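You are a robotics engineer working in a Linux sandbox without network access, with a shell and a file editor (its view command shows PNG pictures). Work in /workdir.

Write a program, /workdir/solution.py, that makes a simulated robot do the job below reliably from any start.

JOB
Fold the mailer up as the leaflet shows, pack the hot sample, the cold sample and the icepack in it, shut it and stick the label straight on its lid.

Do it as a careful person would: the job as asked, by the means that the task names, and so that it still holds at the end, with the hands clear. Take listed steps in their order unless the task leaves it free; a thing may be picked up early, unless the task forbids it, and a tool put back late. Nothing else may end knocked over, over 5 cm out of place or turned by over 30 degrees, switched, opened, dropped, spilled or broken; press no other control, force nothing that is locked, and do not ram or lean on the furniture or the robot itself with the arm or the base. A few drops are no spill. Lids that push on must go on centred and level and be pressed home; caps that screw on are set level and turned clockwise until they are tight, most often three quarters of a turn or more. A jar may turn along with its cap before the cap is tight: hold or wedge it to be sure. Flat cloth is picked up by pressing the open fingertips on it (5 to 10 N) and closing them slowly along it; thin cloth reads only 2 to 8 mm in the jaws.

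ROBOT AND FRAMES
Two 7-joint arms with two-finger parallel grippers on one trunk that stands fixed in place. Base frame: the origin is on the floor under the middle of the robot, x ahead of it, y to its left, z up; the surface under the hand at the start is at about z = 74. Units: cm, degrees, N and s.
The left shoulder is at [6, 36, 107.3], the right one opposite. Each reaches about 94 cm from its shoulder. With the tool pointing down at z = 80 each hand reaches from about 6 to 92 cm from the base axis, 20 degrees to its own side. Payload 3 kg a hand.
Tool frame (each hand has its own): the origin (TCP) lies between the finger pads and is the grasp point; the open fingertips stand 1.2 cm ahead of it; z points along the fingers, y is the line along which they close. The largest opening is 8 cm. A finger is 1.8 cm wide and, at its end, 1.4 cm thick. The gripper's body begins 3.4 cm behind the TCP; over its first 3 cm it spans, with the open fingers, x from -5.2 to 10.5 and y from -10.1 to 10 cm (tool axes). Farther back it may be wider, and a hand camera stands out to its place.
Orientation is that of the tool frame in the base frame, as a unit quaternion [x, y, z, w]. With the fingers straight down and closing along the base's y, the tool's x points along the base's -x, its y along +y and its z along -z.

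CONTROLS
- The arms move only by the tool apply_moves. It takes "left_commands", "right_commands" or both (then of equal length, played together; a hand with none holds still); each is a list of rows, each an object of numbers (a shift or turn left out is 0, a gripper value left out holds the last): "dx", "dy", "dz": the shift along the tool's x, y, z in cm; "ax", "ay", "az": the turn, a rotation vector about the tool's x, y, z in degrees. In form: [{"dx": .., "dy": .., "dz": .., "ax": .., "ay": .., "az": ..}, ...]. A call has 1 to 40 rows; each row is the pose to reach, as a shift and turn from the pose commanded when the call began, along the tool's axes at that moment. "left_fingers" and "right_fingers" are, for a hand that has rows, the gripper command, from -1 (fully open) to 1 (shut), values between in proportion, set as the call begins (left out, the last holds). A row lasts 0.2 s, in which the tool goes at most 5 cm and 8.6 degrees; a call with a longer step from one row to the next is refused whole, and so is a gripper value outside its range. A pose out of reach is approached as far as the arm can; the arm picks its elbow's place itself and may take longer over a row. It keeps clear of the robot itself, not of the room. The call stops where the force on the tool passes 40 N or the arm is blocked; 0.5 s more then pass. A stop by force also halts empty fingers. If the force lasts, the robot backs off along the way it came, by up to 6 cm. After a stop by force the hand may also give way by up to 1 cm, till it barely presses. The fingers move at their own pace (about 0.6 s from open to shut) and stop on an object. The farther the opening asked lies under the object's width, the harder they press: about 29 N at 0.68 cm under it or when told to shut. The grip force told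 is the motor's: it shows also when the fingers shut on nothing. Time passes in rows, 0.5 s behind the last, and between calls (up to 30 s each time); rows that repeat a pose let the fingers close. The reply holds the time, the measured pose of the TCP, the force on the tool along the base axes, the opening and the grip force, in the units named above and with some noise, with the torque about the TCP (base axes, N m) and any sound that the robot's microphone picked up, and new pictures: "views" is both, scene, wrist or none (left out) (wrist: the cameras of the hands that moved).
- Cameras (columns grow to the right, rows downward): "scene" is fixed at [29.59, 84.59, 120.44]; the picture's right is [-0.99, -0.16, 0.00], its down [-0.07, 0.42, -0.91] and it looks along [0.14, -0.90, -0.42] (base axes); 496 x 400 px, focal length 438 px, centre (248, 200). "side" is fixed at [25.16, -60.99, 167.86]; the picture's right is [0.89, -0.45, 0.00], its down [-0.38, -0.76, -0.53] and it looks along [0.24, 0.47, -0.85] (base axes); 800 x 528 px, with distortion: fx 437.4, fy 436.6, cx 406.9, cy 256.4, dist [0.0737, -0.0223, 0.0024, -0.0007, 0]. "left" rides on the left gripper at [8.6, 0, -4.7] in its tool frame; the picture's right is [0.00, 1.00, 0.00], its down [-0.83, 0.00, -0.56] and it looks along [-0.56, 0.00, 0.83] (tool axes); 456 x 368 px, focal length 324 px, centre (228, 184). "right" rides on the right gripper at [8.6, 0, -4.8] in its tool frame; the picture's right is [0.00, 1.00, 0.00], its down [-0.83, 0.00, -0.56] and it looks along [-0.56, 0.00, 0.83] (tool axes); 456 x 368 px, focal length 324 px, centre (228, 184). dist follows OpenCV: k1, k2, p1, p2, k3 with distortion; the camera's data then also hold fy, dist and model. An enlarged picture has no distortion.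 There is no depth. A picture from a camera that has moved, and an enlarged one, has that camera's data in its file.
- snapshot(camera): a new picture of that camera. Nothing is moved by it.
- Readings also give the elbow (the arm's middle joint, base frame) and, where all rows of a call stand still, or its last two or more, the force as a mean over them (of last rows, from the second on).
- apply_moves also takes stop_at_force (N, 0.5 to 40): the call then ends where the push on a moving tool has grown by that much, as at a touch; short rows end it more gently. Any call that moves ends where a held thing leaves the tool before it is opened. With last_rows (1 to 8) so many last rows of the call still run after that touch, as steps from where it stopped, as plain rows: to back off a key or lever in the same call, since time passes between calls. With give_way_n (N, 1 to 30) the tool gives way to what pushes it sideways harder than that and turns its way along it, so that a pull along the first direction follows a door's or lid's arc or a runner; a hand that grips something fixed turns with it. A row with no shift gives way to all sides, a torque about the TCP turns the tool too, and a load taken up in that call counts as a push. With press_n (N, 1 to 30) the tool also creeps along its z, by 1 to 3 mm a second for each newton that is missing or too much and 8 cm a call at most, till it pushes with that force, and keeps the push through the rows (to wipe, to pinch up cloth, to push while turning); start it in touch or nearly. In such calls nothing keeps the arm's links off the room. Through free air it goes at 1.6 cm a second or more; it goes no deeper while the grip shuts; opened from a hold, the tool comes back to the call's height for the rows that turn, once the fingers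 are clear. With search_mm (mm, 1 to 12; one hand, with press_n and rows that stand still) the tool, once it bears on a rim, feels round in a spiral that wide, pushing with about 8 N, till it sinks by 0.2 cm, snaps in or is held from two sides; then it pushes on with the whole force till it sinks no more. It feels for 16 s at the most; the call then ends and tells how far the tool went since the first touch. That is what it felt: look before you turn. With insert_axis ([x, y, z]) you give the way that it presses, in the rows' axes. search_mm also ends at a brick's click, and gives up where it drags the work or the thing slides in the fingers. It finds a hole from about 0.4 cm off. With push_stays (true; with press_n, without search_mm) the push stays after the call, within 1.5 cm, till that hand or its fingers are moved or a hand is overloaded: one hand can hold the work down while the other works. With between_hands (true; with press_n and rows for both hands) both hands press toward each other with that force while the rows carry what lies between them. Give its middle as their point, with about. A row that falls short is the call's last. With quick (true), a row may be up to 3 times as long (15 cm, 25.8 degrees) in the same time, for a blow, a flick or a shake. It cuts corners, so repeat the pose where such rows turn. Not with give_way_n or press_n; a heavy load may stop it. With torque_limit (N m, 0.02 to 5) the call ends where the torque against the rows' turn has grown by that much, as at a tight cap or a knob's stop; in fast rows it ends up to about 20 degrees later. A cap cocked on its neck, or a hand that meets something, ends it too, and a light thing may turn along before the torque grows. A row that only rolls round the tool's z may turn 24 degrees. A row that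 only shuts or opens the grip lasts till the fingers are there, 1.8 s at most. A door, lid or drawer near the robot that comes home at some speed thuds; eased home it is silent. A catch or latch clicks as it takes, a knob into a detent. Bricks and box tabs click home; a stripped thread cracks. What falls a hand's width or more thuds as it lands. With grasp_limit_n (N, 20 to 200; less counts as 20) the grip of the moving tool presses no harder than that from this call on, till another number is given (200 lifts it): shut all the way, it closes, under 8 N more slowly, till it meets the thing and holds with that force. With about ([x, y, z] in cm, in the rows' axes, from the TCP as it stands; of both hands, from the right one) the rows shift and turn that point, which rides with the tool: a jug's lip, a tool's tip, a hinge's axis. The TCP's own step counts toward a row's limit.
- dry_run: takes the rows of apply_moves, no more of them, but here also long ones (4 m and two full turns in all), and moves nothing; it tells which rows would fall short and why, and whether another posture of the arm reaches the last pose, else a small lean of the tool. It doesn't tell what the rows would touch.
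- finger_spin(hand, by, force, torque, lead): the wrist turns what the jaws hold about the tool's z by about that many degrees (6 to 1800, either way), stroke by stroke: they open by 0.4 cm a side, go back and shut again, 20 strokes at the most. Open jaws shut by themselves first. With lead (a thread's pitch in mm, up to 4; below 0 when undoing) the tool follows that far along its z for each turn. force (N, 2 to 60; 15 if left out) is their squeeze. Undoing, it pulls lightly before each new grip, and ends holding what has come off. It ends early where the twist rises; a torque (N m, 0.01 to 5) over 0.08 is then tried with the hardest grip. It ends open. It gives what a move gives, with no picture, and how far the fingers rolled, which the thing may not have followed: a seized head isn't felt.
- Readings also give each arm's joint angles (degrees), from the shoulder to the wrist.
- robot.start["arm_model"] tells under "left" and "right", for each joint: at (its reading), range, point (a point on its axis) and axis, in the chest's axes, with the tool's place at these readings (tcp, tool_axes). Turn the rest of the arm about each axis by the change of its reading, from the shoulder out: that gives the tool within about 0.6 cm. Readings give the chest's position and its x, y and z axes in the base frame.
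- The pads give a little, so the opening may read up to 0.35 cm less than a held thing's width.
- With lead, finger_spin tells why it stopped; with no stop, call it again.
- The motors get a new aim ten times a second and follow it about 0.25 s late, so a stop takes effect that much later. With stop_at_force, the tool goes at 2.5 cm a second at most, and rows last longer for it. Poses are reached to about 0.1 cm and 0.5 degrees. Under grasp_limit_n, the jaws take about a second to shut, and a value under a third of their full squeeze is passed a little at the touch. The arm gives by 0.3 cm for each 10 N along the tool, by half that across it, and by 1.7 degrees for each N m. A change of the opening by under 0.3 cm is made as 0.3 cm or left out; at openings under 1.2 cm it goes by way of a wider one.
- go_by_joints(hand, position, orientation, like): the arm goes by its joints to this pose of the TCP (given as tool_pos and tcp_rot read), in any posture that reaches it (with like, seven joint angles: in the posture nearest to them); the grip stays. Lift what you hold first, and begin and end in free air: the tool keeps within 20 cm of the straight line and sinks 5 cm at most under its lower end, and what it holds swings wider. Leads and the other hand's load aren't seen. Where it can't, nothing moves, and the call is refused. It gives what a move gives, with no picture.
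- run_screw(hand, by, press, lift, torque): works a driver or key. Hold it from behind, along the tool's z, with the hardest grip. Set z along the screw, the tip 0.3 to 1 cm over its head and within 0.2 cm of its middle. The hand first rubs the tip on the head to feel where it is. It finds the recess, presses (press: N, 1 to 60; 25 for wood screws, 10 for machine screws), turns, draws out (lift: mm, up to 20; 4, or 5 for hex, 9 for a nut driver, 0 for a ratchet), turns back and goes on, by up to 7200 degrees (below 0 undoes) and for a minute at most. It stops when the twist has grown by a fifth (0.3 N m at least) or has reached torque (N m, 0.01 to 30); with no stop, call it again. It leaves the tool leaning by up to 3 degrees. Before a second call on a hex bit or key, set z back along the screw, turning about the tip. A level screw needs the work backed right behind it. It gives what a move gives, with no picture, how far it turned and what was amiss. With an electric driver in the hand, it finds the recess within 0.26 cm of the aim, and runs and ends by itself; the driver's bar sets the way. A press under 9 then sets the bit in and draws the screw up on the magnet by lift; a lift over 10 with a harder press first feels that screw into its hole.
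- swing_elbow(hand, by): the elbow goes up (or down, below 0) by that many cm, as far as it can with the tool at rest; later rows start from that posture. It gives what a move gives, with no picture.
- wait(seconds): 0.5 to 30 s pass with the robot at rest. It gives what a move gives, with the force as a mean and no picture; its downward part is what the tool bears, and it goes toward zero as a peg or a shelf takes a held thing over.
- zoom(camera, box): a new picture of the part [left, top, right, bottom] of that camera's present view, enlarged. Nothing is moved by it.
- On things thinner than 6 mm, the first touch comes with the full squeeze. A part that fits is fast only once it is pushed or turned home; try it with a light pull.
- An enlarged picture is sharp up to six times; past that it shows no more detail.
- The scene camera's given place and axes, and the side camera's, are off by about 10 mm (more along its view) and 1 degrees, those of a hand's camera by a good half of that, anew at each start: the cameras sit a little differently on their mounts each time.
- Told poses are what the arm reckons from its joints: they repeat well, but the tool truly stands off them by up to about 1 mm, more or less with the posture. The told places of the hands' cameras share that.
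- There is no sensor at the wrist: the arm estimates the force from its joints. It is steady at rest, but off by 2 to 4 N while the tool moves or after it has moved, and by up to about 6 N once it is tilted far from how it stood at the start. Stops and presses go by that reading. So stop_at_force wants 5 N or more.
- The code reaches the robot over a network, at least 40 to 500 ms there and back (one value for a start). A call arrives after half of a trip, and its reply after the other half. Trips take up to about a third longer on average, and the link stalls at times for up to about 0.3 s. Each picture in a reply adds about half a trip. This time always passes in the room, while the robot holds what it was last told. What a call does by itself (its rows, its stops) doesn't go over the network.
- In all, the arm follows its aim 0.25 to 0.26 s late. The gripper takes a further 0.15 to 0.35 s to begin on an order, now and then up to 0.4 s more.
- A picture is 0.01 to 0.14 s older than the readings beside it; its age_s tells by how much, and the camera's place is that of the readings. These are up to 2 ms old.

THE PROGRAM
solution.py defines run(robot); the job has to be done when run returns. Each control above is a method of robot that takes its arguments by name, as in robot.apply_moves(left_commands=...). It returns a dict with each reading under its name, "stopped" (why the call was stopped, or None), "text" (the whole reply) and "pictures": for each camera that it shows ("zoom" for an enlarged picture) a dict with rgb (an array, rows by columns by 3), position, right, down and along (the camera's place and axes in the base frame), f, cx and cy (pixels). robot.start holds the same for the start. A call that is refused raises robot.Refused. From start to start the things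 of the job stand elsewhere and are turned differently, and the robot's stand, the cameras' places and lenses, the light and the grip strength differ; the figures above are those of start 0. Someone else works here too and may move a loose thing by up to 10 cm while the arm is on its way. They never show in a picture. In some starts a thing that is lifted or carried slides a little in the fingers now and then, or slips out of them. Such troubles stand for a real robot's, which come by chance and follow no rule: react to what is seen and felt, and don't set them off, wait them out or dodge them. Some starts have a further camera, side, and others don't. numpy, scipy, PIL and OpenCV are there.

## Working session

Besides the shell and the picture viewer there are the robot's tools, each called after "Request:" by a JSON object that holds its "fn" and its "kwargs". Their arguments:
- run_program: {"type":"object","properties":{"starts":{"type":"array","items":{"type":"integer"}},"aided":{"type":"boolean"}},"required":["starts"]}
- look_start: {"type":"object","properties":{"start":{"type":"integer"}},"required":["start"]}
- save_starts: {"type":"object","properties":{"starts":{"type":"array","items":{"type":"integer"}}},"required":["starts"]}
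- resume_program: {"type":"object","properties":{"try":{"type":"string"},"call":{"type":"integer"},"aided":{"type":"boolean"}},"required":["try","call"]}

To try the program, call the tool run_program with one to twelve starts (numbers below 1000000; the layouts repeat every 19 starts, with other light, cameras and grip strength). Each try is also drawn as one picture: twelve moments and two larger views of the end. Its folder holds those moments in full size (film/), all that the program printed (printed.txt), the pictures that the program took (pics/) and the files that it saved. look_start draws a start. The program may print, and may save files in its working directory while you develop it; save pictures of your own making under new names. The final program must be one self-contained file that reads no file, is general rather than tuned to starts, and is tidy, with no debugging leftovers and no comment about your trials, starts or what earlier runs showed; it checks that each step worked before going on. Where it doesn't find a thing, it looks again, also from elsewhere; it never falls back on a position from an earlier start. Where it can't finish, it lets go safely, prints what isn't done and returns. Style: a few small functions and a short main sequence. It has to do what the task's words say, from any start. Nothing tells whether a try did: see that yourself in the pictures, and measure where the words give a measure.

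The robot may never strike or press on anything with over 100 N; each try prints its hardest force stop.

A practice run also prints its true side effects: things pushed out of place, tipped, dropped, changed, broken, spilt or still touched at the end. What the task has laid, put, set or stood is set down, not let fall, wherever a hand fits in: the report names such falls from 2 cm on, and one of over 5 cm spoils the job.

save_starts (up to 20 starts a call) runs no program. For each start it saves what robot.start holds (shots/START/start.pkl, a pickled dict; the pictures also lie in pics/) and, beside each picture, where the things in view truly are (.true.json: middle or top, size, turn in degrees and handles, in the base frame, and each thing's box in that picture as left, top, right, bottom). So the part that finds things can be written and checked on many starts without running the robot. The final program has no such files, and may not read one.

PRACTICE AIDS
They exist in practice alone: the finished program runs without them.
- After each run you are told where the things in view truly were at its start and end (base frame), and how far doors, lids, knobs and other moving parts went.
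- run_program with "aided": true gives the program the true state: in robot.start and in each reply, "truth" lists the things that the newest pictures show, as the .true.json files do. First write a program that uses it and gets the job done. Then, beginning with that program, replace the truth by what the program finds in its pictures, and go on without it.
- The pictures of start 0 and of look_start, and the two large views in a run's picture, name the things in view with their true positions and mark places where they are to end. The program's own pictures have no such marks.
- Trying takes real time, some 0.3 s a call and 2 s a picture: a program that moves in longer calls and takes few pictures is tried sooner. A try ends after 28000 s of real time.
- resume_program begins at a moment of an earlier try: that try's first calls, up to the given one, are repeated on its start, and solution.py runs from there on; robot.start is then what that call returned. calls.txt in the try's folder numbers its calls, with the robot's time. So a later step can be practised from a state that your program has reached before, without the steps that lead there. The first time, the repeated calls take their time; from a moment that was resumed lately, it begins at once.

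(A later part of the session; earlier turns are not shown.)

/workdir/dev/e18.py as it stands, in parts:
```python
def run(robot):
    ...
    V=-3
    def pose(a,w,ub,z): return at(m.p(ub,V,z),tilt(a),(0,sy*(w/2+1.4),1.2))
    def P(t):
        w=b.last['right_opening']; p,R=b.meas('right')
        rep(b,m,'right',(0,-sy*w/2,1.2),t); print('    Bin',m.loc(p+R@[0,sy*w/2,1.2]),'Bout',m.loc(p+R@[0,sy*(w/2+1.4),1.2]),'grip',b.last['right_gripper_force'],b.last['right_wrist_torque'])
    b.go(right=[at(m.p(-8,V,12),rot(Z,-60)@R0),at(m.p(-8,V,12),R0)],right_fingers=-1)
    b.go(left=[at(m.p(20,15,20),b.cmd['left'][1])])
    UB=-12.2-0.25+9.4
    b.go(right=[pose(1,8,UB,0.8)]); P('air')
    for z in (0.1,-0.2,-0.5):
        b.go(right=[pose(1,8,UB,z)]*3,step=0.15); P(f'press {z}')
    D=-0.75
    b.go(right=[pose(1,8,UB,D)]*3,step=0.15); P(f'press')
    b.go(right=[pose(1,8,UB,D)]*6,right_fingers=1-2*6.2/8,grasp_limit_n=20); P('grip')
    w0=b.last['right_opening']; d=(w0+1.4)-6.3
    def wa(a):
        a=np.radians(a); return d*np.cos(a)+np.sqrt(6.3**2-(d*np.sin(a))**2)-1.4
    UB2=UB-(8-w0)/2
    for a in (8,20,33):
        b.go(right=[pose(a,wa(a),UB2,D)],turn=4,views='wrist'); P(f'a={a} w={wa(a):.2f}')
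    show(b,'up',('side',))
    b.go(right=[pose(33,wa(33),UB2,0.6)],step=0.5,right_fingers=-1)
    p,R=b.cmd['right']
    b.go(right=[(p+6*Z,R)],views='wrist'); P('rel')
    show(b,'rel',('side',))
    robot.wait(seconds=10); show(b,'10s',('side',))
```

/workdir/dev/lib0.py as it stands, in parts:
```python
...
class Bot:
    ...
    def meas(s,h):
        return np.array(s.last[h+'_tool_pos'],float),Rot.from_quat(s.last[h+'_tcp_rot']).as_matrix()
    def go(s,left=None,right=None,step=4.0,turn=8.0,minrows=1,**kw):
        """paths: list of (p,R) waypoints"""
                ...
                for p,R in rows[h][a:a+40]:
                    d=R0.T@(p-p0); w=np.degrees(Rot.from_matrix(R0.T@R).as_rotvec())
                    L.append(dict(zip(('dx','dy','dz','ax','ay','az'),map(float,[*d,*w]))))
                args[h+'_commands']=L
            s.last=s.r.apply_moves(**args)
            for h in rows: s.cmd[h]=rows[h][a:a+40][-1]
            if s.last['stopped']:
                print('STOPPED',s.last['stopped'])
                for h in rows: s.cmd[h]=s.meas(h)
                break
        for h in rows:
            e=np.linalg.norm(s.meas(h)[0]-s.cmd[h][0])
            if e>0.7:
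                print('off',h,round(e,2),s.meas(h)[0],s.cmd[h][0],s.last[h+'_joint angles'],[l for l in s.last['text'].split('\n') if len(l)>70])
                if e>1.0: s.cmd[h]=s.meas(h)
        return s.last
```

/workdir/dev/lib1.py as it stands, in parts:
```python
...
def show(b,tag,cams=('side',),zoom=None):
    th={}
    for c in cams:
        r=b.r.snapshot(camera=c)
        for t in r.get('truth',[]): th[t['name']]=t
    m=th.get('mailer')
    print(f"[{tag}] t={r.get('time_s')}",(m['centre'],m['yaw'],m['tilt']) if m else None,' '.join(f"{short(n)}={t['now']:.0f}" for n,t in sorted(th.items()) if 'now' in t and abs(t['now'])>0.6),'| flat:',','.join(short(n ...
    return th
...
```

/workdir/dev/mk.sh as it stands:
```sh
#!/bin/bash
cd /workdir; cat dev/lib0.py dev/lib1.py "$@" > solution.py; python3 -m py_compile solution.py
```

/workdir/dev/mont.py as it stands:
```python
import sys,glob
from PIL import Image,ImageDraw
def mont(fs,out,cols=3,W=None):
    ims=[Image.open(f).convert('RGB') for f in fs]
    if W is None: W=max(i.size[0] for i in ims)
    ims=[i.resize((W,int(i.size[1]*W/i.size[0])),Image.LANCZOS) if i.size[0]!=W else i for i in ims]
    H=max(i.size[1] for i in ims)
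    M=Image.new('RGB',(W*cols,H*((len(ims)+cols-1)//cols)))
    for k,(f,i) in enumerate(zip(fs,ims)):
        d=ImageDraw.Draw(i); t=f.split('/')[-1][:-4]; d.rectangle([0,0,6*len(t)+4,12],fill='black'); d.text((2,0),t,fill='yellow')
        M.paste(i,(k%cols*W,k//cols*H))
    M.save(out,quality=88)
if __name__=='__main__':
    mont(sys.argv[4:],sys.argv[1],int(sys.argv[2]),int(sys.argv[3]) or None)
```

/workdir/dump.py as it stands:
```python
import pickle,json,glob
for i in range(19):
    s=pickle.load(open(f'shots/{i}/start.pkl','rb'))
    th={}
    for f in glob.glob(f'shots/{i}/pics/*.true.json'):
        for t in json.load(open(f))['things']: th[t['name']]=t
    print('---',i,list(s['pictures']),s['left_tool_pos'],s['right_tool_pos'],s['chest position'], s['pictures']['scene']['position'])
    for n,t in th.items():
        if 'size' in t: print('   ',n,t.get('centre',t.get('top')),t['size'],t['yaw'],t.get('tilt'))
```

Request:
{"fn": "run_program", "kwargs": {"starts": [7], "aided": true}}

```text
start 7: the program ran to its end; ended at 38 s after 17 calls; force stops 0; side effects: none; picture: runs/020_start7/film.png
truly, at the start (base frame, cm): mailer middle [51.4, -0.5, 74.1], turned -23.0 degrees; hot sample middle [43.2, 47.8, 75.2], turned -141.0 degrees; mailer inside top [51.6, -0.2, 74.3], turned -23.0 degrees; cold sample middle [48.2, 42.2, 75.2], turned -138.0 degrees; icepack middle [53.2, 36.6, 75.2], turned -135.0 degrees; label middle [57.3, -32.7, 81.5], turned -103.0 degrees; sample tray middle [48.2, 42.2, 74.4], turned -138.0 degrees; mailer left lid wing middle [47.8, 20.5, 74.1], turned to 0.0 degrees (shut 90.0, open 0.0); mailer tuck flap middle [61.7, 23.9, 74.1], turned to -0.0 degrees (shut 90.0, open 0.0); mailer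 right outer wall middle [63.9, -5.7, 74.1], turned to -0.0 degrees (shut 90.0, open 0.0); mailer front wall middle [48.0, -8.8, 74.1], turned to 0.0 degrees (shut 90.0, open 0.0); mailer right front ear middle [59.6, -13.6, 74.1], turned to -0.0 degrees (shut 90.0, open 0.0); mailer right wall top middle [67.1, -7.1, 74.1], turned to 0.0 degrees (shut 90.0, open 0.0); mailer back wall middle [55.0, 7.8, 74.1], turned to -0.0 degrees (shut 90.0, open 0.0); mailer right back ear middle [66.5, 2.8, 74.1], turned to 0.0 degrees (shut 90.0, open 0.0); mailer right inner wall middle [70.3, -8.4, 74.1], turned to 0.0 degrees (shut 90.0, open 0.0)
truly, at the end (base frame, cm): mailer middle [51.7, -0.1, 74.2], turned -23.0 degrees; hot sample middle [43.2, 47.8, 75.2], turned -141.0 degrees; mailer inside top [51.9, 0.3, 74.3], turned -23.0 degrees; cold sample middle [48.2, 42.2, 75.2], turned -138.0 degrees; icepack middle [53.2, 36.6, 75.2], turned -135.0 degrees; label middle [57.3, -32.7, 81.5], turned -103.0 degrees; mailer front wall middle [48.2, -8.4, 74.2], turned to 0.6 degrees (shut 90.0, open 0.0); mailer right front ear middle [59.9, -13.2, 74.2], turned to 0.0 degrees (shut 90.0, open 0.0); mailer right outer wall middle [64.2, -5.3, 74.2], turned to 0.2 degrees (shut 90.0, open 0.0); mailer left front ear middle [36.6, -3.5, 74.2], turned to 0.0 degrees (shut 90.0, open 0.0); mailer right wall top middle [67.4, -6.6, 74.2], turned to -0.0 degrees (shut 90.0, open 0.0); mailer back wall middle [55.2, 8.3, 74.2], turned to -0.0 degrees (shut 90.0, open 0.0); mailer left outer wall middle [39.2, 5.1, 74.2], turned to 0.0 degrees (shut 90.0, open 0.0); mailer left lid wing middle [48.0, 20.9, 74.2], turned to 0.0 degrees (shut 90.0, open 0.0); mailer right back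 ear middle [66.8, 3.3, 74.2], turned to 0.0 degrees (shut 90.0, open 0.0); mailer right inner wall middle [70.5, -8.0, 74.2], turned to -0.0 degrees (shut 90.0, open 0.0)
truly, parts that move: mailer left lid wing turns from 90 (shut) to 0 (open) degrees: 0 at the start, 0 to 0 on the way, 0 at the end; mailer tuck flap turns from 90 (shut) to 0 (open) degrees: -0 at the start, -0 to -0 on the way, -0 at the end; mailer right outer wall turns from 90 (shut) to 0 (open) degrees: -0 at the start, -0 to 0.2 on the way, 0.2 at the end; mailer front wall turns from 90 (shut) to 0 (open) degrees: 0 at the start, 0 to 0.6 on the way, 0.6 at the end; mailer right front ear turns from 90 (shut) to 0 (open) degrees: -0 at the start, -0 to -0 on the way, 0 at the end; mailer right wall top turns from 90 (shut) to 0 (open) degrees: 0 at the start, 0 to 0 on the way, -0 at the end; mailer back wall turns from 90 (shut) to 0 (open) degrees: -0 at the start, -0 to -0 on the way, -0 at the end; mailer right back ear turns from 90 (shut) to 0 (open) degrees: 0 at the start, 0 to 0 on the way, 0 at the end
-0.11, 0.13]
press -0.2 tip [-12.41  -2.99   0.31] F [-3.8  3.9 10.8] Fo [ 1.5  0.4 -1.4] 7.94 (array([ 0. , -0.1,  0.1]), -23.0, 0)  
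    Bin [-4.47 -2.98  0.27] Bout [-3.07 -2.98  0.26] grip 0.2 [0.42, -0.18, 0.21]
press -0.5 tip [-12.38  -3.03   0.25] F [-5.5  4.6 17.3] Fo [ 1.5  0.4 -1.5] 7.91 (array([ 0. , -0.1,  0.1]), -23.0, 0)  
    Bin [-4.47 -3.02  0.27] Bout [-3.07 -3.02  0.27] grip 0.0 [0.64, -0.32, 0.25]
off right 0.89 [50.9  -9.44 75.43] [50.87 -9.43 74.54] [15.8, 32.3, 12.1, 130.0, -19.1, 18.7, -113.0] []
press tip [-12.36  -3.05   0.19] F [-6.3  7.  22.5] Fo [ 1.2  0.4 -1.5] 7.89 (array([ 0. , -0.1,  0.1]), -23.0, 0)  
    Bin [-4.47 -3.02  0.27] Bout [-3.07 -3.02  0.29] grip 0.1 [0.85, -0.37, 0.25]
off right 0.87 [50.98 -9.4  75.41] [50.87 -9.43 74.54] [15.7, 32.4, 12.1, 129.8, -19.1, 18.9, -113.0] []
grip tip [-11.98  -3.09   0.17] F [-5.3  4.8 22.1] Fo [ 1.3  0.5 -1.5] 7.27 (array([ 0.1, -0.1,  0.1]), -23.0, 0) F=0.4 
    Bin [-4.71 -3.09  0.25] Bout [-3.31 -3.09  0.26] grip 17.0 [0.76, -0.31, 0.24]
off right 0.82 [51.12 -8.96 75.89] [50.95 -9.24 75.14] [20.0, 32.6, 10.1, 125.3, -20.1, 29.3, -110.0] ['chest axes: [[1.0, 0.0, 0.0003], [0.0, 1.0, -0.0001], [-0.0003, 0.0001, 1.0]]']
a=8 w=7.24 tip [-11.09  -3.05   1.06] F [ 1.5  1.4 15.1] Fo [ 1.3  0.8 -1.4] 6.14 (array([-0.1, -0.1,  0.1]), -23.0, 0) F=0.6 
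    Bin [-4.99 -3.05  0.34] Bout [-3.6  -3.05  0.17] grip 0.0 [0.72, -0.12, 0.06]
off right 0.72 [51.31 -8.51 76.74] [51.17 -8.71 76.07] [25.3, 34.9, 8.3, 116.6, -21.7, 46.9, -106.9] ['chest axes: [[1.0, 0.0, 0.0003], [0.0, 1.0, 0.0001], [-0.0003, -0.0001, 1.0]]']
a=20 w=7.07 tip [-10.67  -3.05   2.6 ] F [-1.1  2.3 13.5] Fo [ 1.2  0.7 -1.4] 6.07 (array([-0.1, -0.1,  0.1]), -23.0, 0) F=0.6 
    Bin [-4.93 -3.05  0.61] Bout [-3.61 -3.05  0.16] grip 0.1 [0.67, -0.15, -0.14]
a=33 w=6.75 tip [-9.89 -3.08  4.1 ] F [-3.  -0.4 14.1] Fo [ 0.8  0.8 -1.9] 6.0 (array([-0.1, -0.1,  0.1]), -23.0, 0) F=0.6 
    Bin [-4.82 -3.05  0.89] Bout [-3.63 -3.04  0.15] grip 0.1 [0.54, 0.15, -0.16]
[up] t=None ([51.5, -0.6, 74.1], -23.0, 0)  | flat: B,F,Lfe,Low,Lwt,Rbe,Rfe,Riw,Row,Rwt
rel tip [-10.87  -2.96  11.39] F [ 0.5  0.8 -0.4] Fo [ 1.4  1.5 -1.8] 7.98 (array([ 0.5, -0.1,  0.2]), -23.0, 0) F=0.6 
    Bin [-4.17 -2.94  7.05] Bout [-2.99 -2.94  6.29] grip 0.0 [-0.04, 0.25, -0.11]
[rel] t=None ([51.7, -0.1, 74.2], -23.0, 0)  | flat: B,F,Lfe,Lwing,Low,Rbe,Rfe,Riw,Row,Rwt
[10s] t=None ([51.7, -0.1, 74.2], -23.0, 0)  | flat: B,F,Lfe,Lwing,Low,Rbe,Rfe,Riw,Row,Rwt
```

```bash
cd /workdir; cat runs/020_start7/printed.txt | cut -c1-220
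```

```text
air tip [-12.5   -2.96   1.05] F [-0.3  1.5  1.2] Fo [ 1.6  0.6 -1.4] 8.0 (array([0. , 0. , 0.1]), -23.0, 0)  
    Bin [-4.5  -2.97  0.91] Bout [-3.1  -2.97  0.89] grip 0.1 [0.04, -0.02, 0.07]
press 0.1 tip [-12.48  -2.96   0.39] F [-0.7  2.5  4.8] Fo [ 1.4  0.4 -1.5] 7.98 (array([ 0. , -0.1,  0.1]), -23.0, 0)  
    Bin [-4.5  -2.97  0.27] Bout [-3.1  -2.97  0.25] grip 0.0 [0.19, -0.11, 0.13]
press -0.2 tip [-12.41  -2.99   0.31] F [-3.8  3.9 10.8] Fo [ 1.5  0.4 -1.4] 7.94 (array([ 0. , -0.1,  0.1]), -23.0, 0)  
    Bin [-4.47 -2.98  0.27] Bout [-3.07 -2.98  0.26] grip 0.2 [0.42, -0.18, 0.21]
press -0.5 tip [-12.38  -3.03   0.25] F [-5.5  4.6 17.3] Fo [ 1.5  0.4 -1.5] 7.91 (array([ 0. , -0.1,  0.1]), -23.0, 0)  
    Bin [-4.47 -3.02  0.27] Bout [-3.07 -3.02  0.27] grip 0.0 [0.64, -0.32, 0.25]
off right 0.89 [50.9  -9.44 75.43] [50.87 -9.43 74.54] [15.8, 32.3, 12.1, 130.0, -19.1, 18.7, -113.0] []
press tip [-12.36  -3.05   0.19] F [-6.3  7.  22.5] Fo [ 1.2  0.4 -1.5] 7.89 (array([ 0. , -0.1,  0.1]), -23.0, 0)  
    Bin [-4.47 -3.02  0.27] Bout [-3.07 -3.02  0.29] grip 0.1 [0.85, -0.37, 0.25]
off right 0.87 [50.98 -9.4  75.41] [50.87 -9.43 74.54] [15.7, 32.4, 12.1, 129.8, -19.1, 18.9, -113.0] []
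grip tip [-11.98  -3.09   0.17] F [-5.3  4.8 22.1] Fo [ 1.3  0.5 -1.5] 7.27 (array([ 0.1, -0.1,  0.1]), -23.0, 0) F=0.4 
    Bin [-4.71 -3.09  0.25] Bout [-3.31 -3.09  0.26] grip 17.0 [0.76, -0.31, 0.24]
off right 0.82 [51.12 -8.96 75.89] [50.95 -9.24 75.14] [20.0, 32.6, 10.1, 125.3, -20.1, 29.3, -110.0] ['chest axes: [[1.0, 0.0, 0.0003], [0.0, 1.0, -0.0001], [-0.0003, 0.0001, 1.0]]']
a=8 w=7.24 tip [-11.09  -3.05   1.06] F [ 1.5  1.4 15.1] Fo [ 1.3  0.8 -1.4] 6.14 (array([-0.1, -0.1,  0.1]), -23.0, 0) F=0.6 
    Bin [-4.99 -3.05  0.34] Bout [-3.6  -3.05  0.17] grip 0.0 [0.72, -0.12, 0.06]
off right 0.72 [51.31 -8.51 76.74] [51.17 -8.71 76.07] [25.3, 34.9, 8.3, 116.6, -21.7, 46.9, -106.9] ['chest axes: [[1.0, 0.0, 0.0003], [0.0, 1.0, 0.0001], [-0.0003, -0.0001, 1.0]]']
a=20 w=7.07 tip [-10.67  -3.05   2.6 ] F [-1.1  2.3 13.5] Fo [ 1.2  0.7 -1.4] 6.07 (array([-0.1, -0.1,  0.1]), -23.0, 0) F=0.6 
    Bin [-4.93 -3.05  0.61] Bout [-3.61 -3.05  0.16] grip 0.1 [0.67, -0.15, -0.14]
a=33 w=6.75 tip [-9.89 -3.08  4.1 ] F [-3.  -0.4 14.1] Fo [ 0.8  0.8 -1.9] 6.0 (array([-0.1, -0.1,  0.1]), -23.0, 0) F=0.6 
    Bin [-4.82 -3.05  0.89] Bout [-3.63 -3.04  0.15] grip 0.1 [0.54, 0.15, -0.16]
[up] t=None ([51.5, -0.6, 74.1], -23.0, 0)  | flat: B,F,Lfe,Low,Lwt,Rbe,Rfe,Riw,Row,Rwt
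rel tip [-10.87  -2.96  11.39] F [ 0.5  0.8 -0.4] Fo [ 1.4  1.5 -1.8] 7.98 (array([ 0.5, -0.1,  0.2]), -23.0, 0) F=0.6 
    Bin [-4.17 -2.94  7.05] Bout [-2.99 -2.94  6.29] grip 0.0 [-0.04, 0.25, -0.11]
[rel] t=None ([51.7, -0.1, 74.2], -23.0, 0)  | flat: B,F,Lfe,Lwing,Low,Rbe,Rfe,Riw,Row,Rwt
[10s] t=None ([51.7, -0.1, 74.2], -23.0, 0)  | flat: B,F,Lfe,Lwing,Low,Rbe,Rfe,Riw,Row,Rwt
```

```bash
cd /workdir; python3 - <<'EOF'
s=open('dev/e18.py').read()
a=s.index("    b.go(right=[pose(1,8,UB,0.8)])"); e=s.index("    w0=b.last")
s=s[:a]+'''    b.go(right=[pose(-0.5,8,UB,0.8)])
    D=-0.75
    b.go(right=[pose(-0.5,8,UB,D)]*3,step=0.15); P(f'press')
    b.go(right=[pose(-0.5,8,UB,D)]*3,right_fingers=1-2*5.8/8,grasp_limit_n=20); P('grip')
    D=-1.1
'''+s[e:]
open('dev/e18.py','w').write(s)
s=open('dev/lib0.py').read()
s=s.replace("if e>0.7:","if e>1.6:").replace("if e>1.0: s.cmd[h]=s.meas(h)","s.cmd[h]=s.meas(h)")
open('dev/lib0.py','w').write(s)
EOF
dev/mk.sh dev/e18.py
```

```text
(no output)
```

Request:
{"fn": "run_program", "kwargs": {"starts": [7], "aided": true}}

```text
start 7: the program ran to its end; ended at 35 s after 14 calls; force stops 1, the hardest at 40 N; side effects: none; picture: runs/021_start7/film.png
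truly, at the start (base frame, cm): mailer middle [51.4, -0.5, 74.1], turned -23.0 degrees; hot sample middle [43.2, 47.8, 75.2], turned -141.0 degrees; mailer inside top [51.6, -0.2, 74.3], turned -23.0 degrees; cold sample middle [48.2, 42.2, 75.2], turned -138.0 degrees; icepack middle [53.2, 36.6, 75.2], turned -135.0 degrees; label middle [57.3, -32.7, 81.5], turned -103.0 degrees; sample tray middle [48.2, 42.2, 74.4], turned -138.0 degrees; mailer left lid wing middle [47.8, 20.5, 74.1], turned to 0.0 degrees (shut 90.0, open 0.0); mailer tuck flap middle [61.7, 23.9, 74.1], turned to -0.0 degrees (shut 90.0, open 0.0); mailer right outer wall middle [63.9, -5.7, 74.1], turned to -0.0 degrees (shut 90.0, open 0.0); mailer front wall middle [48.0, -8.8, 74.1], turned to 0.0 degrees (shut 90.0, open 0.0); mailer right front ear middle [59.6, -13.6, 74.1], turned to -0.0 degrees (shut 90.0, open 0.0); mailer right wall top middle [67.1, -7.1, 74.1], turned to 0.0 degrees (shut 90.0, open 0.0); mailer back wall middle [55.0, 7.8, 74.1], turned to -0.0 degrees (shut 90.0, open 0.0); mailer right back ear middle [66.5, 2.8, 74.1], turned to 0.0 degrees (shut 90.0, open 0.0); mailer right inner wall middle [70.3, -8.4, 74.1], turned to 0.0 degrees (shut 90.0, open 0.0)
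truly, at the end (base frame, cm): mailer middle [52.0, 0.3, 74.2], turned -22.0 degrees; hot sample middle [43.2, 47.8, 75.2], turned -141.0 degrees; mailer inside top [52.1, 0.7, 74.3], turned -22.0 degrees; cold sample middle [48.2, 42.2, 75.2], turned -138.0 degrees; icepack middle [53.2, 36.6, 75.2], turned -135.0 degrees; label middle [57.3, -32.7, 81.5], turned -103.0 degrees; mailer front wall middle [48.6, -8.0, 74.2], turned to 0.6 degrees (shut 90.0, open 0.0); mailer right front ear middle [60.3, -12.7, 74.2], turned to 0.5 degrees (shut 90.0, open 0.0); mailer right outer wall middle [64.5, -4.8, 74.2], turned to 0.2 degrees (shut 90.0, open 0.0); mailer left front ear middle [36.9, -3.1, 74.2], turned to 0.5 degrees (shut 90.0, open 0.0); mailer right wall top middle [67.7, -6.1, 74.2], turned to -0.2 degrees (shut 90.0, open 0.0); mailer back wall middle [55.4, 8.7, 74.2], turned to 0.0 degrees (shut 90.0, open 0.0); mailer left outer wall middle [39.5, 5.5, 74.2], turned to 0.3 degrees (shut 90.0, open 0.0); mailer left lid wing middle [48.2, 21.4, 74.2], turned to 0.2 degrees (shut 90.0, open 0.0); mailer right inner wall middle [70.9, -7.4, 74.2], turned to -0.2 degrees (shut 90.0, open 0.0); mailer right back ear middle [67.0, 3.8, 74.2], turned to 0.2 degrees (shut 90.0, open 0.0)
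truly, parts that move: mailer left lid wing turns from 90 (shut) to 0 (open) degrees: 0 at the start, 0 to 0.2 on the way, 0.2 at the end; mailer tuck flap turns from 90 (shut) to 0 (open) degrees: -0 at the start, -0 to -0 on the way, -0 at the end; mailer right outer wall turns from 90 (shut) to 0 (open) degrees: -0 at the start, -0 to 0.6 on the way, 0.2 at the end; mailer front wall turns from 90 (shut) to 0 (open) degrees: 0 at the start, 0 to 8.6 on the way, 0.6 at the end; mailer right front ear turns from 90 (shut) to 0 (open) degrees: -0 at the start, -0 to 0.5 on the way, 0.5 at the end; mailer right wall top turns from 90 (shut) to 0 (open) degrees: 0 at the start, -0.2 to 0 on the way, -0.2 at the end; mailer back wall turns from 90 (shut) to 0 (open) degrees: -0 at the start, -0 to -0 on the way, 0 at the end; mailer right back ear turns from 90 (shut) to 0 (open) degrees: 0 at the start, 0 to 0.2 on the way, 0.2 at the end
press tip [-12.42  -3.06   0.05] F [-6.4  4.1 23. ] Fo [ 2.5  0.6 -1.2] 7.91 (array([ 0. , -0.1,  0.1]), -23.0, 0)  
    Bin [-4.52 -3.05  0.27] Bout [-3.12 -3.05  0.31] grip 0.0 [0.63, -0.01, 0.1]
grip tip [-12.07  -3.08   0.07] F [-7.4  4.2 24. ] Fo [ 2.5  0.7 -1.3] 7.34 (array([ 0. , -0.1,  0.1]), -23.0, 0)  
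    Bin [-4.73 -3.08  0.27] Bout [-3.33 -3.08  0.31] grip 17.8 [0.58, -0.03, -0.01]
a=8 w=7.31 tip [-11.68  -3.14   1.01] F [-9.1  4.1 24.1] Fo [ 1.8  1.2 -1.4] 6.83 (array([ 0.4, -0.1,  0.1]), -22.0, 0) F=8.6 Low=0.6 Row=0.4 
    Bin [-4.89 -3.13  0.28] Bout [-3.5  -3.12  0.13] grip 18.3 [1.01, -0.34, 0.02]
a=20 w=7.14 tip [-10.36  -3.18   2.35] F [ 0.7  0.3 17.5] Fo [ 2.5  0.6 -2. ] 5.68 (array([ 0.4, -0.2,  0.1]), -22.0, 0) Low=0.4 Row=0.6 
    Bin [-4.97 -3.19  0.56] Bout [-3.64 -3.2   0.11] grip 0.1 [0.68, -0.33, -0.07]
a=33 w=6.80 tip [-9.57 -3.14  3.78] F [-0.9  0.3 18.3] Fo [ 2.1 -0.4 -2.1] 5.57 (array([ 0.4, -0.2,  0.1]), -22.0, 0) Low=0.4 Row=0.6 
    Bin [-4.84 -3.16  0.84] Bout [-3.66 -3.17  0.1 ] grip 0.1 [0.51, 0.11, -0.03]
[up] t=None ([51.7, -0.2, 74.1], -22.0, 0)  | flat: B,F,Lfe,Low,Lwt,Rbe,Rfe,Riw,Row,Rwt
STOPPED stopped in row 3 (right hand): the force on the tool passed its limit at 40 N (the readings are from after the stop); the commanded pose is now the measured one
rel tip [-10.19  -3.2   10.46] F [0.2 0.6 0.8] Fo [ 0.6 -0.5 -1.2] 6.62 (array([ 1. , -0.2,  0.2]), -22.0, 0) F=0.6 Lfe=0.5 Low=0.3 Rfe=0.5 
    Bin [-4.56 -3.22  6.96] Bout [-3.37 -3.22  6.23] grip 0.0 [0.06, 0.19, -0.07]
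[rel] t=None ([52.0, 0.3, 74.2], -22.0, 0)  | flat: B,F,Lfe,Lwing,Low,Rbe,Rfe,Riw,Row,Rwt
[10s] t=None ([52.0, 0.3, 74.2], -22.0, 0)  | flat: B,F,Lfe,Lwing,Low,Rbe,Rfe,Riw,Row,Rwt
```

```bash
cd /workdir; python3 - <<'EOF'
s=open('dev/e18.py').read()
a=s.index("    for a in (8,20,33):"); e=s.index("    show(b,'up'")
s=s[:a]+'''    b.go(right=[pose(a,wa(a),UB2,D) for a in (6,14,22,30,33)],turn=8.5,views='wrist'); P('up')
'''+s[e:]
s=s.replace("D=-0.75","D=-0.75").replace("pose(-0.5,","pose(-1,").replace("D=-1.1","D=-1.0")
s=s.replace("    b.go(right=[pose(33,wa(33),UB2,0.6)],step=0.5,right_fingers=-1)","    b.go(right=[pose(33,wa(33),UB2,0.5)],step=0.5); b.go(right=[pose(33,wa(33),UB2,0.5)]*3,right_fingers=-1)")
open('dev/e18.py','w').write(s)
EOF
dev/mk.sh dev/e18.py
```

```text
(no output)
```

Request:
{"fn": "run_program", "kwargs": {"starts": [7], "aided": true}}

```text
start 7: the program ran to its end; ended at 28 s after 13 calls; force stops 1, the hardest at 40 N; side effects: none; picture: runs/022_start7/film.png
truly, at the start (base frame, cm): mailer middle [51.4, -0.5, 74.1], turned -23.0 degrees; hot sample middle [43.2, 47.8, 75.2], turned -141.0 degrees; mailer inside top [51.6, -0.2, 74.3], turned -23.0 degrees; cold sample middle [48.2, 42.2, 75.2], turned -138.0 degrees; icepack middle [53.2, 36.6, 75.2], turned -135.0 degrees; label middle [57.3, -32.7, 81.5], turned -103.0 degrees; sample tray middle [48.2, 42.2, 74.4], turned -138.0 degrees; mailer left lid wing middle [47.8, 20.5, 74.1], turned to 0.0 degrees (shut 90.0, open 0.0); mailer tuck flap middle [61.7, 23.9, 74.1], turned to -0.0 degrees (shut 90.0, open 0.0); mailer right outer wall middle [63.9, -5.7, 74.1], turned to -0.0 degrees (shut 90.0, open 0.0); mailer front wall middle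 [48.0, -8.8, 74.1], turned to 0.0 degrees (shut 90.0, open 0.0); mailer right front ear middle [59.6, -13.6, 74.1], turned to -0.0 degrees (shut 90.0, open 0.0); mailer right wall top middle [67.1, -7.1, 74.1], turned to 0.0 degrees (shut 90.0, open 0.0); mailer back wall middle [55.0, 7.8, 74.1], turned to -0.0 degrees (shut 90.0, open 0.0); mailer right back ear middle [66.5, 2.8, 74.1], turned to 0.0 degrees (shut 90.0, open 0.0); mailer right inner wall middle [70.3, -8.4, 74.1], turned to 0.0 degrees (shut 90.0, open 0.0)
truly, at the end (base frame, cm): mailer middle [51.7, 0.1, 74.2], turned -22.0 degrees; hot sample middle [43.2, 47.8, 75.2], turned -141.0 degrees; mailer inside top [51.8, 0.5, 74.3], turned -22.0 degrees; cold sample middle [48.2, 42.2, 75.2], turned -138.0 degrees; icepack middle [53.2, 36.6, 75.2], turned -135.0 degrees; label middle [57.3, -32.7, 81.5], turned -103.0 degrees; mailer front wall middle [48.3, -8.2, 74.2], turned to 0.3 degrees (shut 90.0, open 0.0); mailer right front ear middle [60.0, -12.9, 74.2], turned to 0.0 degrees (shut 90.0, open 0.0); mailer right outer wall middle [64.2, -5.0, 74.2], turned to 0.2 degrees (shut 90.0, open 0.0); mailer left front ear middle [36.6, -3.3, 74.2], turned to 0.1 degrees (shut 90.0, open 0.0); mailer right wall top middle [67.4, -6.3, 74.2], turned to -0.0 degrees (shut 90.0, open 0.0); mailer back wall middle [55.1, 8.5, 74.2], turned to -0.0 degrees (shut 90.0, open 0.0); mailer left outer wall middle [39.2, 5.3, 74.2], turned to 0.1 degrees (shut 90.0, open 0.0); mailer left lid wing middle [47.9, 21.2, 74.2], turned to 0.0 degrees (shut 90.0, open 0.0); mailer right inner wall middle [70.6, -7.6, 74.2], turned to -0.0 degrees (shut 90.0, open 0.0); mailer right back ear middle [66.8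, 3.6, 74.2], turned to 0.1 degrees (shut 90.0, open 0.0)
truly, parts that move: mailer left lid wing turns from 90 (shut) to 0 (open) degrees: 0 at the start, 0 to 0 on the way, 0 at the end; mailer tuck flap turns from 90 (shut) to 0 (open) degrees: -0 at the start, -0 to -0 on the way, -0 at the end; mailer right outer wall turns from 90 (shut) to 0 (open) degrees: -0 at the start, -0 to 0.3 on the way, 0.2 at the end; mailer front wall turns from 90 (shut) to 0 (open) degrees: 0 at the start, 0 to 0.3 on the way, 0.3 at the end; mailer right front ear turns from 90 (shut) to 0 (open) degrees: -0 at the start, -0 to -0 on the way, 0 at the end; mailer right wall top turns from 90 (shut) to 0 (open) degrees: 0 at the start, 0 to 0 on the way, -0 at the end; mailer back wall turns from 90 (shut) to 0 (open) degrees: -0 at the start, -0 to -0 on the way, -0 at the end; mailer right back ear turns from 90 (shut) to 0 (open) degrees: 0 at the start, 0 to 0.1 on the way, 0.1 at the end
press tip [-12.44  -3.05   0.03] F [-6.7  4.5 24.5] Fo [ 2.   0.5 -1.3] 7.96 (array([ 0. , -0.1,  0.1]), -23.0, 0)  
    Bin [-4.48 -3.04  0.27] Bout [-3.08 -3.04  0.31] grip 0.0 [0.35, 0.11, 0.07]
STOPPED stopped in row 1 (right hand): the force on the tool passed its limit at 40 N (the readings are from after the stop); the commanded pose is now the measured one
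grip tip [-11.76  -3.1    0.06] F [-0.4  0.5  0.6] Fo [ 1.7 -0.2 -1.3] 6.88 (array([ 0.4, -0.1,  0.2]), -22.0, 0) F=0.3 
    Bin [-4.89 -3.1   0.3 ] Bout [-3.49 -3.1   0.34] grip 0.0 [0.09, -0.01, -0.05]
up tip [-10.43  -3.12   4.51] F [-10.6   3.4  29.9] Fo [ 1.3  0.8 -0.3] 7.15 (array([ 0.6, -0.1,  0.1]), -22.0, 0) F=0.3 Row=0.3 
    Bin [-4.35 -3.12  0.75] Bout [-3.16 -3.12  0.01] grip 0.0 [0.65, 0.05, -0.04]
[up] t=None ([51.7, 0.0, 74.1], -22.0, 0)  | flat: B,F,Lfe,Lwing,Low,Rbe,Rfe,Riw,Row,Rwt
rel tip [-10.91  -3.05  11.12] F [-0.4  0.8  0. ] Fo [ 1.7  0.6 -0.5] 7.96 (array([ 0.7, -0. ,  0.2]), -22.0, 0) F=0.3 
    Bin [-4.25 -3.03  6.75] Bout [-3.08 -3.03  5.99] grip 0.0 [0.11, 0.15, -0.18]
[rel] t=None ([51.7, 0.1, 74.2], -22.0, 0)  | flat: B,F,Lfe,Lwing,Low,Rbe,Rfe,Riw,Row,Rwt
[10s] t=None ([51.7, 0.1, 74.2], -22.0, 0)  | flat: B,F,Lfe,Lwing,Low,Rbe,Rfe,Riw,Row,Rwt
```

```bash
cd /workdir; python3 - <<'EOF'
s=open('dev/e18.py').read()
s=s.replace("D=-0.75","D=-0.45").replace("pose(-1,","pose(-0.8,").replace("D=-1.0","D=-0.8").replace("5.8/8","6.2/8")
s=s.replace("    w0=b.last","    if b.last['stopped']: return\n    w0=b.last")
open('dev/e18.py','w').write(s)
EOF
dev/mk.sh dev/e18.py
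```

```text
(no output)
```

Request:
{"fn": "run_program", "kwargs": {"starts": [7], "aided": true}}

```text
start 7: the program ran to its end; ended at 29 s after 13 calls; force stops 1, the hardest at 40 N; side effects: none; picture: runs/023_start7/film.png
truly, at the start (base frame, cm): mailer middle [51.4, -0.5, 74.1], turned -23.0 degrees; hot sample middle [43.2, 47.8, 75.2], turned -141.0 degrees; mailer inside top [51.6, -0.2, 74.3], turned -23.0 degrees; cold sample middle [48.2, 42.2, 75.2], turned -138.0 degrees; icepack middle [53.2, 36.6, 75.2], turned -135.0 degrees; label middle [57.3, -32.7, 81.5], turned -103.0 degrees; sample tray middle [48.2, 42.2, 74.4], turned -138.0 degrees; mailer left lid wing middle [47.8, 20.5, 74.1], turned to 0.0 degrees (shut 90.0, open 0.0); mailer tuck flap middle [61.7, 23.9, 74.1], turned to -0.0 degrees (shut 90.0, open 0.0); mailer right outer wall middle [63.9, -5.7, 74.1], turned to -0.0 degrees (shut 90.0, open 0.0); mailer front wall middle [48.0, -8.8, 74.1], turned to 0.0 degrees (shut 90.0, open 0.0); mailer right front ear middle [59.6, -13.6, 74.1], turned to -0.0 degrees (shut 90.0, open 0.0); mailer right wall top middle [67.1, -7.1, 74.1], turned to 0.0 degrees (shut 90.0, open 0.0); mailer back wall middle [55.0, 7.8, 74.1], turned to -0.0 degrees (shut 90.0, open 0.0); mailer right back ear middle [66.5, 2.8, 74.1], turned to 0.0 degrees (shut 90.0, open 0.0); mailer right inner wall middle [70.3, -8.4, 74.1], turned to 0.0 degrees (shut 90.0, open 0.0)
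truly, at the end (base frame, cm): mailer middle [51.9, 0.6, 74.2], turned -22.0 degrees; hot sample middle [43.2, 47.8, 75.2], turned -141.0 degrees; mailer inside top [52.1, 1.0, 74.3], turned -22.0 degrees; cold sample middle [48.2, 42.2, 75.2], turned -138.0 degrees; icepack middle [53.2, 36.6, 75.2], turned -135.0 degrees; label middle [57.3, -32.7, 81.5], turned -103.0 degrees; mailer front wall middle [48.5, -7.8, 74.2], turned to 0.9 degrees (shut 90.0, open 0.0); mailer right front ear middle [60.3, -12.4, 74.2], turned to 0.4 degrees (shut 90.0, open 0.0); mailer right outer wall middle [64.4, -4.5, 74.2], turned to 0.1 degrees (shut 90.0, open 0.0); mailer left front ear middle [36.9, -2.9, 74.2], turned to 0.3 degrees (shut 90.0, open 0.0); mailer right wall top middle [67.7, -5.8, 74.2], turned to -0.0 degrees (shut 90.0, open 0.0); mailer back wall middle [55.3, 9.0, 74.2], turned to -0.0 degrees (shut 90.0, open 0.0); mailer left outer wall middle [39.4, 5.7, 74.2], turned to 0.1 degrees (shut 90.0, open 0.0); mailer left lid wing middle [48.0, 21.6, 74.2], turned to 0.0 degrees (shut 90.0, open 0.0); mailer right inner wall middle [70.8, -7.1, 74.2], turned to -0.0 degrees (shut 90.0, open 0.0); mailer right back ear middle [67.0, 4.1, 74.2], turned to 0.0 degrees (shut 90.0, open 0.0)
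truly, parts that move: mailer left lid wing turns from 90 (shut) to 0 (open) degrees: 0 at the start, 0 to 0 on the way, 0 at the end; mailer tuck flap turns from 90 (shut) to 0 (open) degrees: -0 at the start, -0 to -0 on the way, -0 at the end; mailer right outer wall turns from 90 (shut) to 0 (open) degrees: -0 at the start, -0 to 0.4 on the way, 0.1 at the end; mailer front wall turns from 90 (shut) to 0 (open) degrees: 0 at the start, 0 to 0.9 on the way, 0.9 at the end; mailer right front ear turns from 90 (shut) to 0 (open) degrees: -0 at the start, -0 to 0.4 on the way, 0.4 at the end; mailer right wall top turns from 90 (shut) to 0 (open) degrees: 0 at the start, 0 to 0 on the way, -0 at the end; mailer back wall turns from 90 (shut) to 0 (open) degrees: -0 at the start, -0 to -0 on the way, -0 at the end; mailer right back ear turns from 90 (shut) to 0 (open) degrees: 0 at the start, 0 to 0 on the way, 0 at the end
press tip [-12.44  -3.07   0.03] F [-4.7  3.7 18.2] Fo [ 1.4  0.4 -1.6] 7.96 (array([ 0. , -0.1,  0.1]), -23.0, 0)  
    Bin [-4.48 -3.05  0.25] Bout [-3.08 -3.04  0.29] grip 0.1 [0.49, -0.09, 0.13]
grip tip [-11.73  -3.08   0.05] F [-5.2  3.8 17.1] Fo [ 1.5  0.3 -1.5] 6.49 (array([ 0.4, -0.1,  0.2]), -23.0, 0) Rfe=0.4 Row=0.4 
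    Bin [-5.24 -3.07  0.25] Bout [-3.84 -3.07  0.3 ] grip 8.2 [0.42, -0.21, 0.03]
STOPPED stopped in row 3 (right hand): the force on the tool passed its limit at 40 N (the readings are from after the stop); the commanded pose is now the measured one
up tip [-11.36  -3.23   0.67] F [0.9 0.8 1.9] Fo [ 1.2  0.7 -1.8] 6.21 (array([ 0.8, -0. ,  0.1]), -22.0, 0) F=0.8 Rfe=0.4 
    Bin [-5.16 -3.2   0.35] Bout [-3.76 -3.19  0.28] grip 0.1 [-0.23, -0.02, -0.02]
[up] t=None ([51.7, 0.2, 74.1], -22.0, 0) F=1 | flat: B,Lfe,Lwing,Low,Rbe,Rfe,Riw,Row,Rwt
rel tip [-10.87  -2.92  11.14] F [-0.5 -0.3  0.2] Fo [ 1.5 -0.4 -1.4] 8.0 (array([ 1.2, -0. ,  0.2]), -22.0, 0) F=0.9 Lfe=0.3 Rfe=0.4 
    Bin [-4.19 -2.93  6.74] Bout [-3.02 -2.93  5.97] grip 0.0 [0.14, 0.19, -0.03]
[rel] t=None ([51.9, 0.6, 74.2], -22.0, 0) F=1 | flat: B,Lfe,Lwing,Low,Rbe,Rfe,Riw,Row,Rwt
[10s] t=None ([51.9, 0.6, 74.2], -22.0, 0) F=1 | flat: B,Lfe,Lwing,Low,Rbe,Rfe,Riw,Row,Rwt
```

```bash
cd /workdir; cat dev/kin.py; python3 dev/dump.py 2>/dev/null | head -30; python3 dump.py | cut -c1-200 | head -24; pip list 2>/dev/null | head -40
```

```text
import numpy as np,pickle
from scipy.spatial.transform import Rotation as Rot
S=pickle.load(open('/workdir/shots/0/start.pkl','rb'))
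AM=S['arm_model']; CH=np.array([0,0,107.3])
def rodr(a,t):
    K=np.array([[0,-a[2],a[1]],[a[2],0,-a[0]],[-a[1],a[0],0]]); return np.eye(3)+np.sin(t)*K+(1-np.cos(t))*K@K
class Arm:
    def __init__(s,h):
        m=AM[h]; s.h=h; s.q0=np.array(m['at']); s.lim=np.array(m['range']); s.pt=np.array(m['point'])+CH
        s.ax=np.array(m['axis']); s.ax/=np.linalg.norm(s.ax,axis=1)[:,None]; s.tcp=np.array(m['tcp'])+CH; s.R0=np.array(m['tool_axes']).T
    def fk(s,q):
        R=np.eye(3); t=np.zeros(3); P=[];A=[]
        for i in range(7):
            P.append(R@s.pt[i]+t); A.append(R@s.ax[i])
            r=rodr(s.ax[i],np.radians(q[i]-s.q0[i])); t=t+R@(s.pt[i]-r@s.pt[i]); R=R@r
        return R@s.tcp+t,R@s.R0,np.array(P),np.array(A)
    def ik(s,p,R,q=None,it=60,pref=None):
        q=(s.q0 if q is None else np.array(q,float)).copy(); mid=s.lim.mean(1); half=(s.lim[:,1]-s.lim[:,0])/2
        for k in range(it):
            pp,RR,P,A=s.fk(q)
            e=np.r_[(p-pp)/30,Rot.from_matrix(R@RR.T).as_rotvec()]
            J=np.vstack([np.cross(A,pp-P).T/30,A.T])
            Ji=J.T@np.linalg.inv(J@J.T+1e-4*np.eye(6))
            x=(q-mid)/half; g=-0.5*x**7
            if pref is not None: g=g+0.05*np.radians(pref-q)
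            d=Ji@e+(np.eye(7)-Ji@J)@g*(1 if k<it-8 else 0)
            d*=min(1,0.3/(np.abs(d).max()+1e-9))
            q=np.clip(q+np.degrees(d),s.lim[:,0],s.lim[:,1])
        pp,RR,P,A=s.fk(q)
        return q,np.linalg.norm(p-pp)+np.degrees(Rot.from_matrix(R@RR.T).magnitude())*0.3,min((q-s.lim[:,0]).min(),(s.lim[:,1]-q).min())
ARM={h:Arm(h) for h in('left','right')}
if __name__=='__main__':
    np.set_printoptions(precision=1,suppress=True,linewidth=200)
    print(ARM['right'].fk([31.0, -0.3, 12.4, 137.3, 24.0, 70.9, 29.5])[:3])
    print(ARM['left'].fk([-78.1, -96.3, 78.9, 125.5, 82.8, 110.3, 118.7])[0])
    exec(open('/workdir/dev/lib0.py').read()); exec(open('/workdir/dev/lib1.py').read())
    np.set_printoptions(precision=0,suppress=True,linewidth=200)
    a=ARM['right']
    for x in (35,45,55):
      for nm,ax in (('toward robot',[0,-1,0]),('away',[0,1,0]),('to own side',[1,0,0]),('to other side',[-1,0,0])):
        out=[]
        q=None
        for lean in (0,20,40,60,80):
            R=rot(ax,lean)@frame(-Z,x=[-1,0,0]); q,e,mg=a.ik(np.array([x,0,80.]),R,q); out.append(f'{lean}:{e:.1f}/{mg:.0f}')
        print(x,nm,out,q)
--- 0 ['scene', 'right', 'left', 'side'] [46.87, 24.38, 102.03] [52.85, -10.93, 98.13] [0.0, 0.0, 107.3] [ 29.59  84.59 120.44]
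    mailer [39.8, -4.2, 74.1] [20.6, 11.8, 0.3] -117.0 0
    hot sample [46.4, 27.9, 75.2] [8.2, 4.0, 1.7] 55.0 0
    mailer inside [40.1, -4.4, 74.3] [16.2, 9.1] -117.0 None
    cold sample [40.1, 31.9, 75.2] [8.2, 4.0, 1.7] 58.0 0
    icepack [33.7, 35.8, 75.2] [8.2, 4.4, 1.7] 61.0 0
    label [46.7, -46.4, 81.5] [6.0, 10.0, 0.0] -66.0 0
    sample tray [40.1, 31.9, 74.4] [15.0, 24.0, 0.9] 58.0 0
--- 1 ['scene', 'right', 'left', 'side'] [58.94, 30.04, 106.28] [65.68, -20.95, 99.27] [-0.02, 0.03, 107.29] [  6.94  69.76 113.05]
    mailer [55.2, 0.8, 74.1] [20.6, 11.8, 0.3] -144.0 0
    hot sample [47.3, 24.8, 75.2] [8.2, 4.0, 1.7] -53.0 0
    mailer inside [55.5, 0.5, 74.3] [16.2, 9.1] -144.0 None
    cold sample [53.1, 29.5, 75.2] [8.2, 4.0, 1.7] -50.0 0
    icepack [58.8, 34.3, 75.2] [8.2, 4.4, 1.7] -47.0 0
    label [56.6, -38.3, 81.5] [6.0, 10.0, 0.0] -110.0 0
    label feeder [59.8, -39.4, 77.7] [12.0, 11.8, 7.5] -110.0 0
    sample tray [53.1, 29.5, 74.4] [15.0, 24.0, 0.9] -50.0 0
--- 2 ['scene', 'right', 'left', 'side'] [45.97, 23.43, 100.28] [53.42, -16.43, 105.36] [-0.0, 0.0, 107.31] [ 36.04  84.56 124.87]
    mailer [41.0, -11.1, 74.1] [20.6, 11.8, 0.3] -100.0 0
    hot sample [47.9, 28.8, 75.2] [8.2, 4.0, 1.7] 68.0 0
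    mailer inside [41.4, -11.2, 74.3] [16.2, 9.1] -100.0 None
    cold sample [40.8, 31.2, 75.2] [8.2, 4.0, 1.7] 71.0 0
    icepack [33.7, 33.6, 75.2] [8.2, 4.4, 1.7] 74.0 0
    label [47.0, -46.6, 81.5] [6.0, 10.0, 0.0] -74.0 0
```

```bash
cd /workdir; python3 dev/mont.py /tmp/m.jpg 4 480 shots/{1,2,3,4,5,6,7,8,9,10,11,12}/pics/000_side.png
```

```text
(no output)
```

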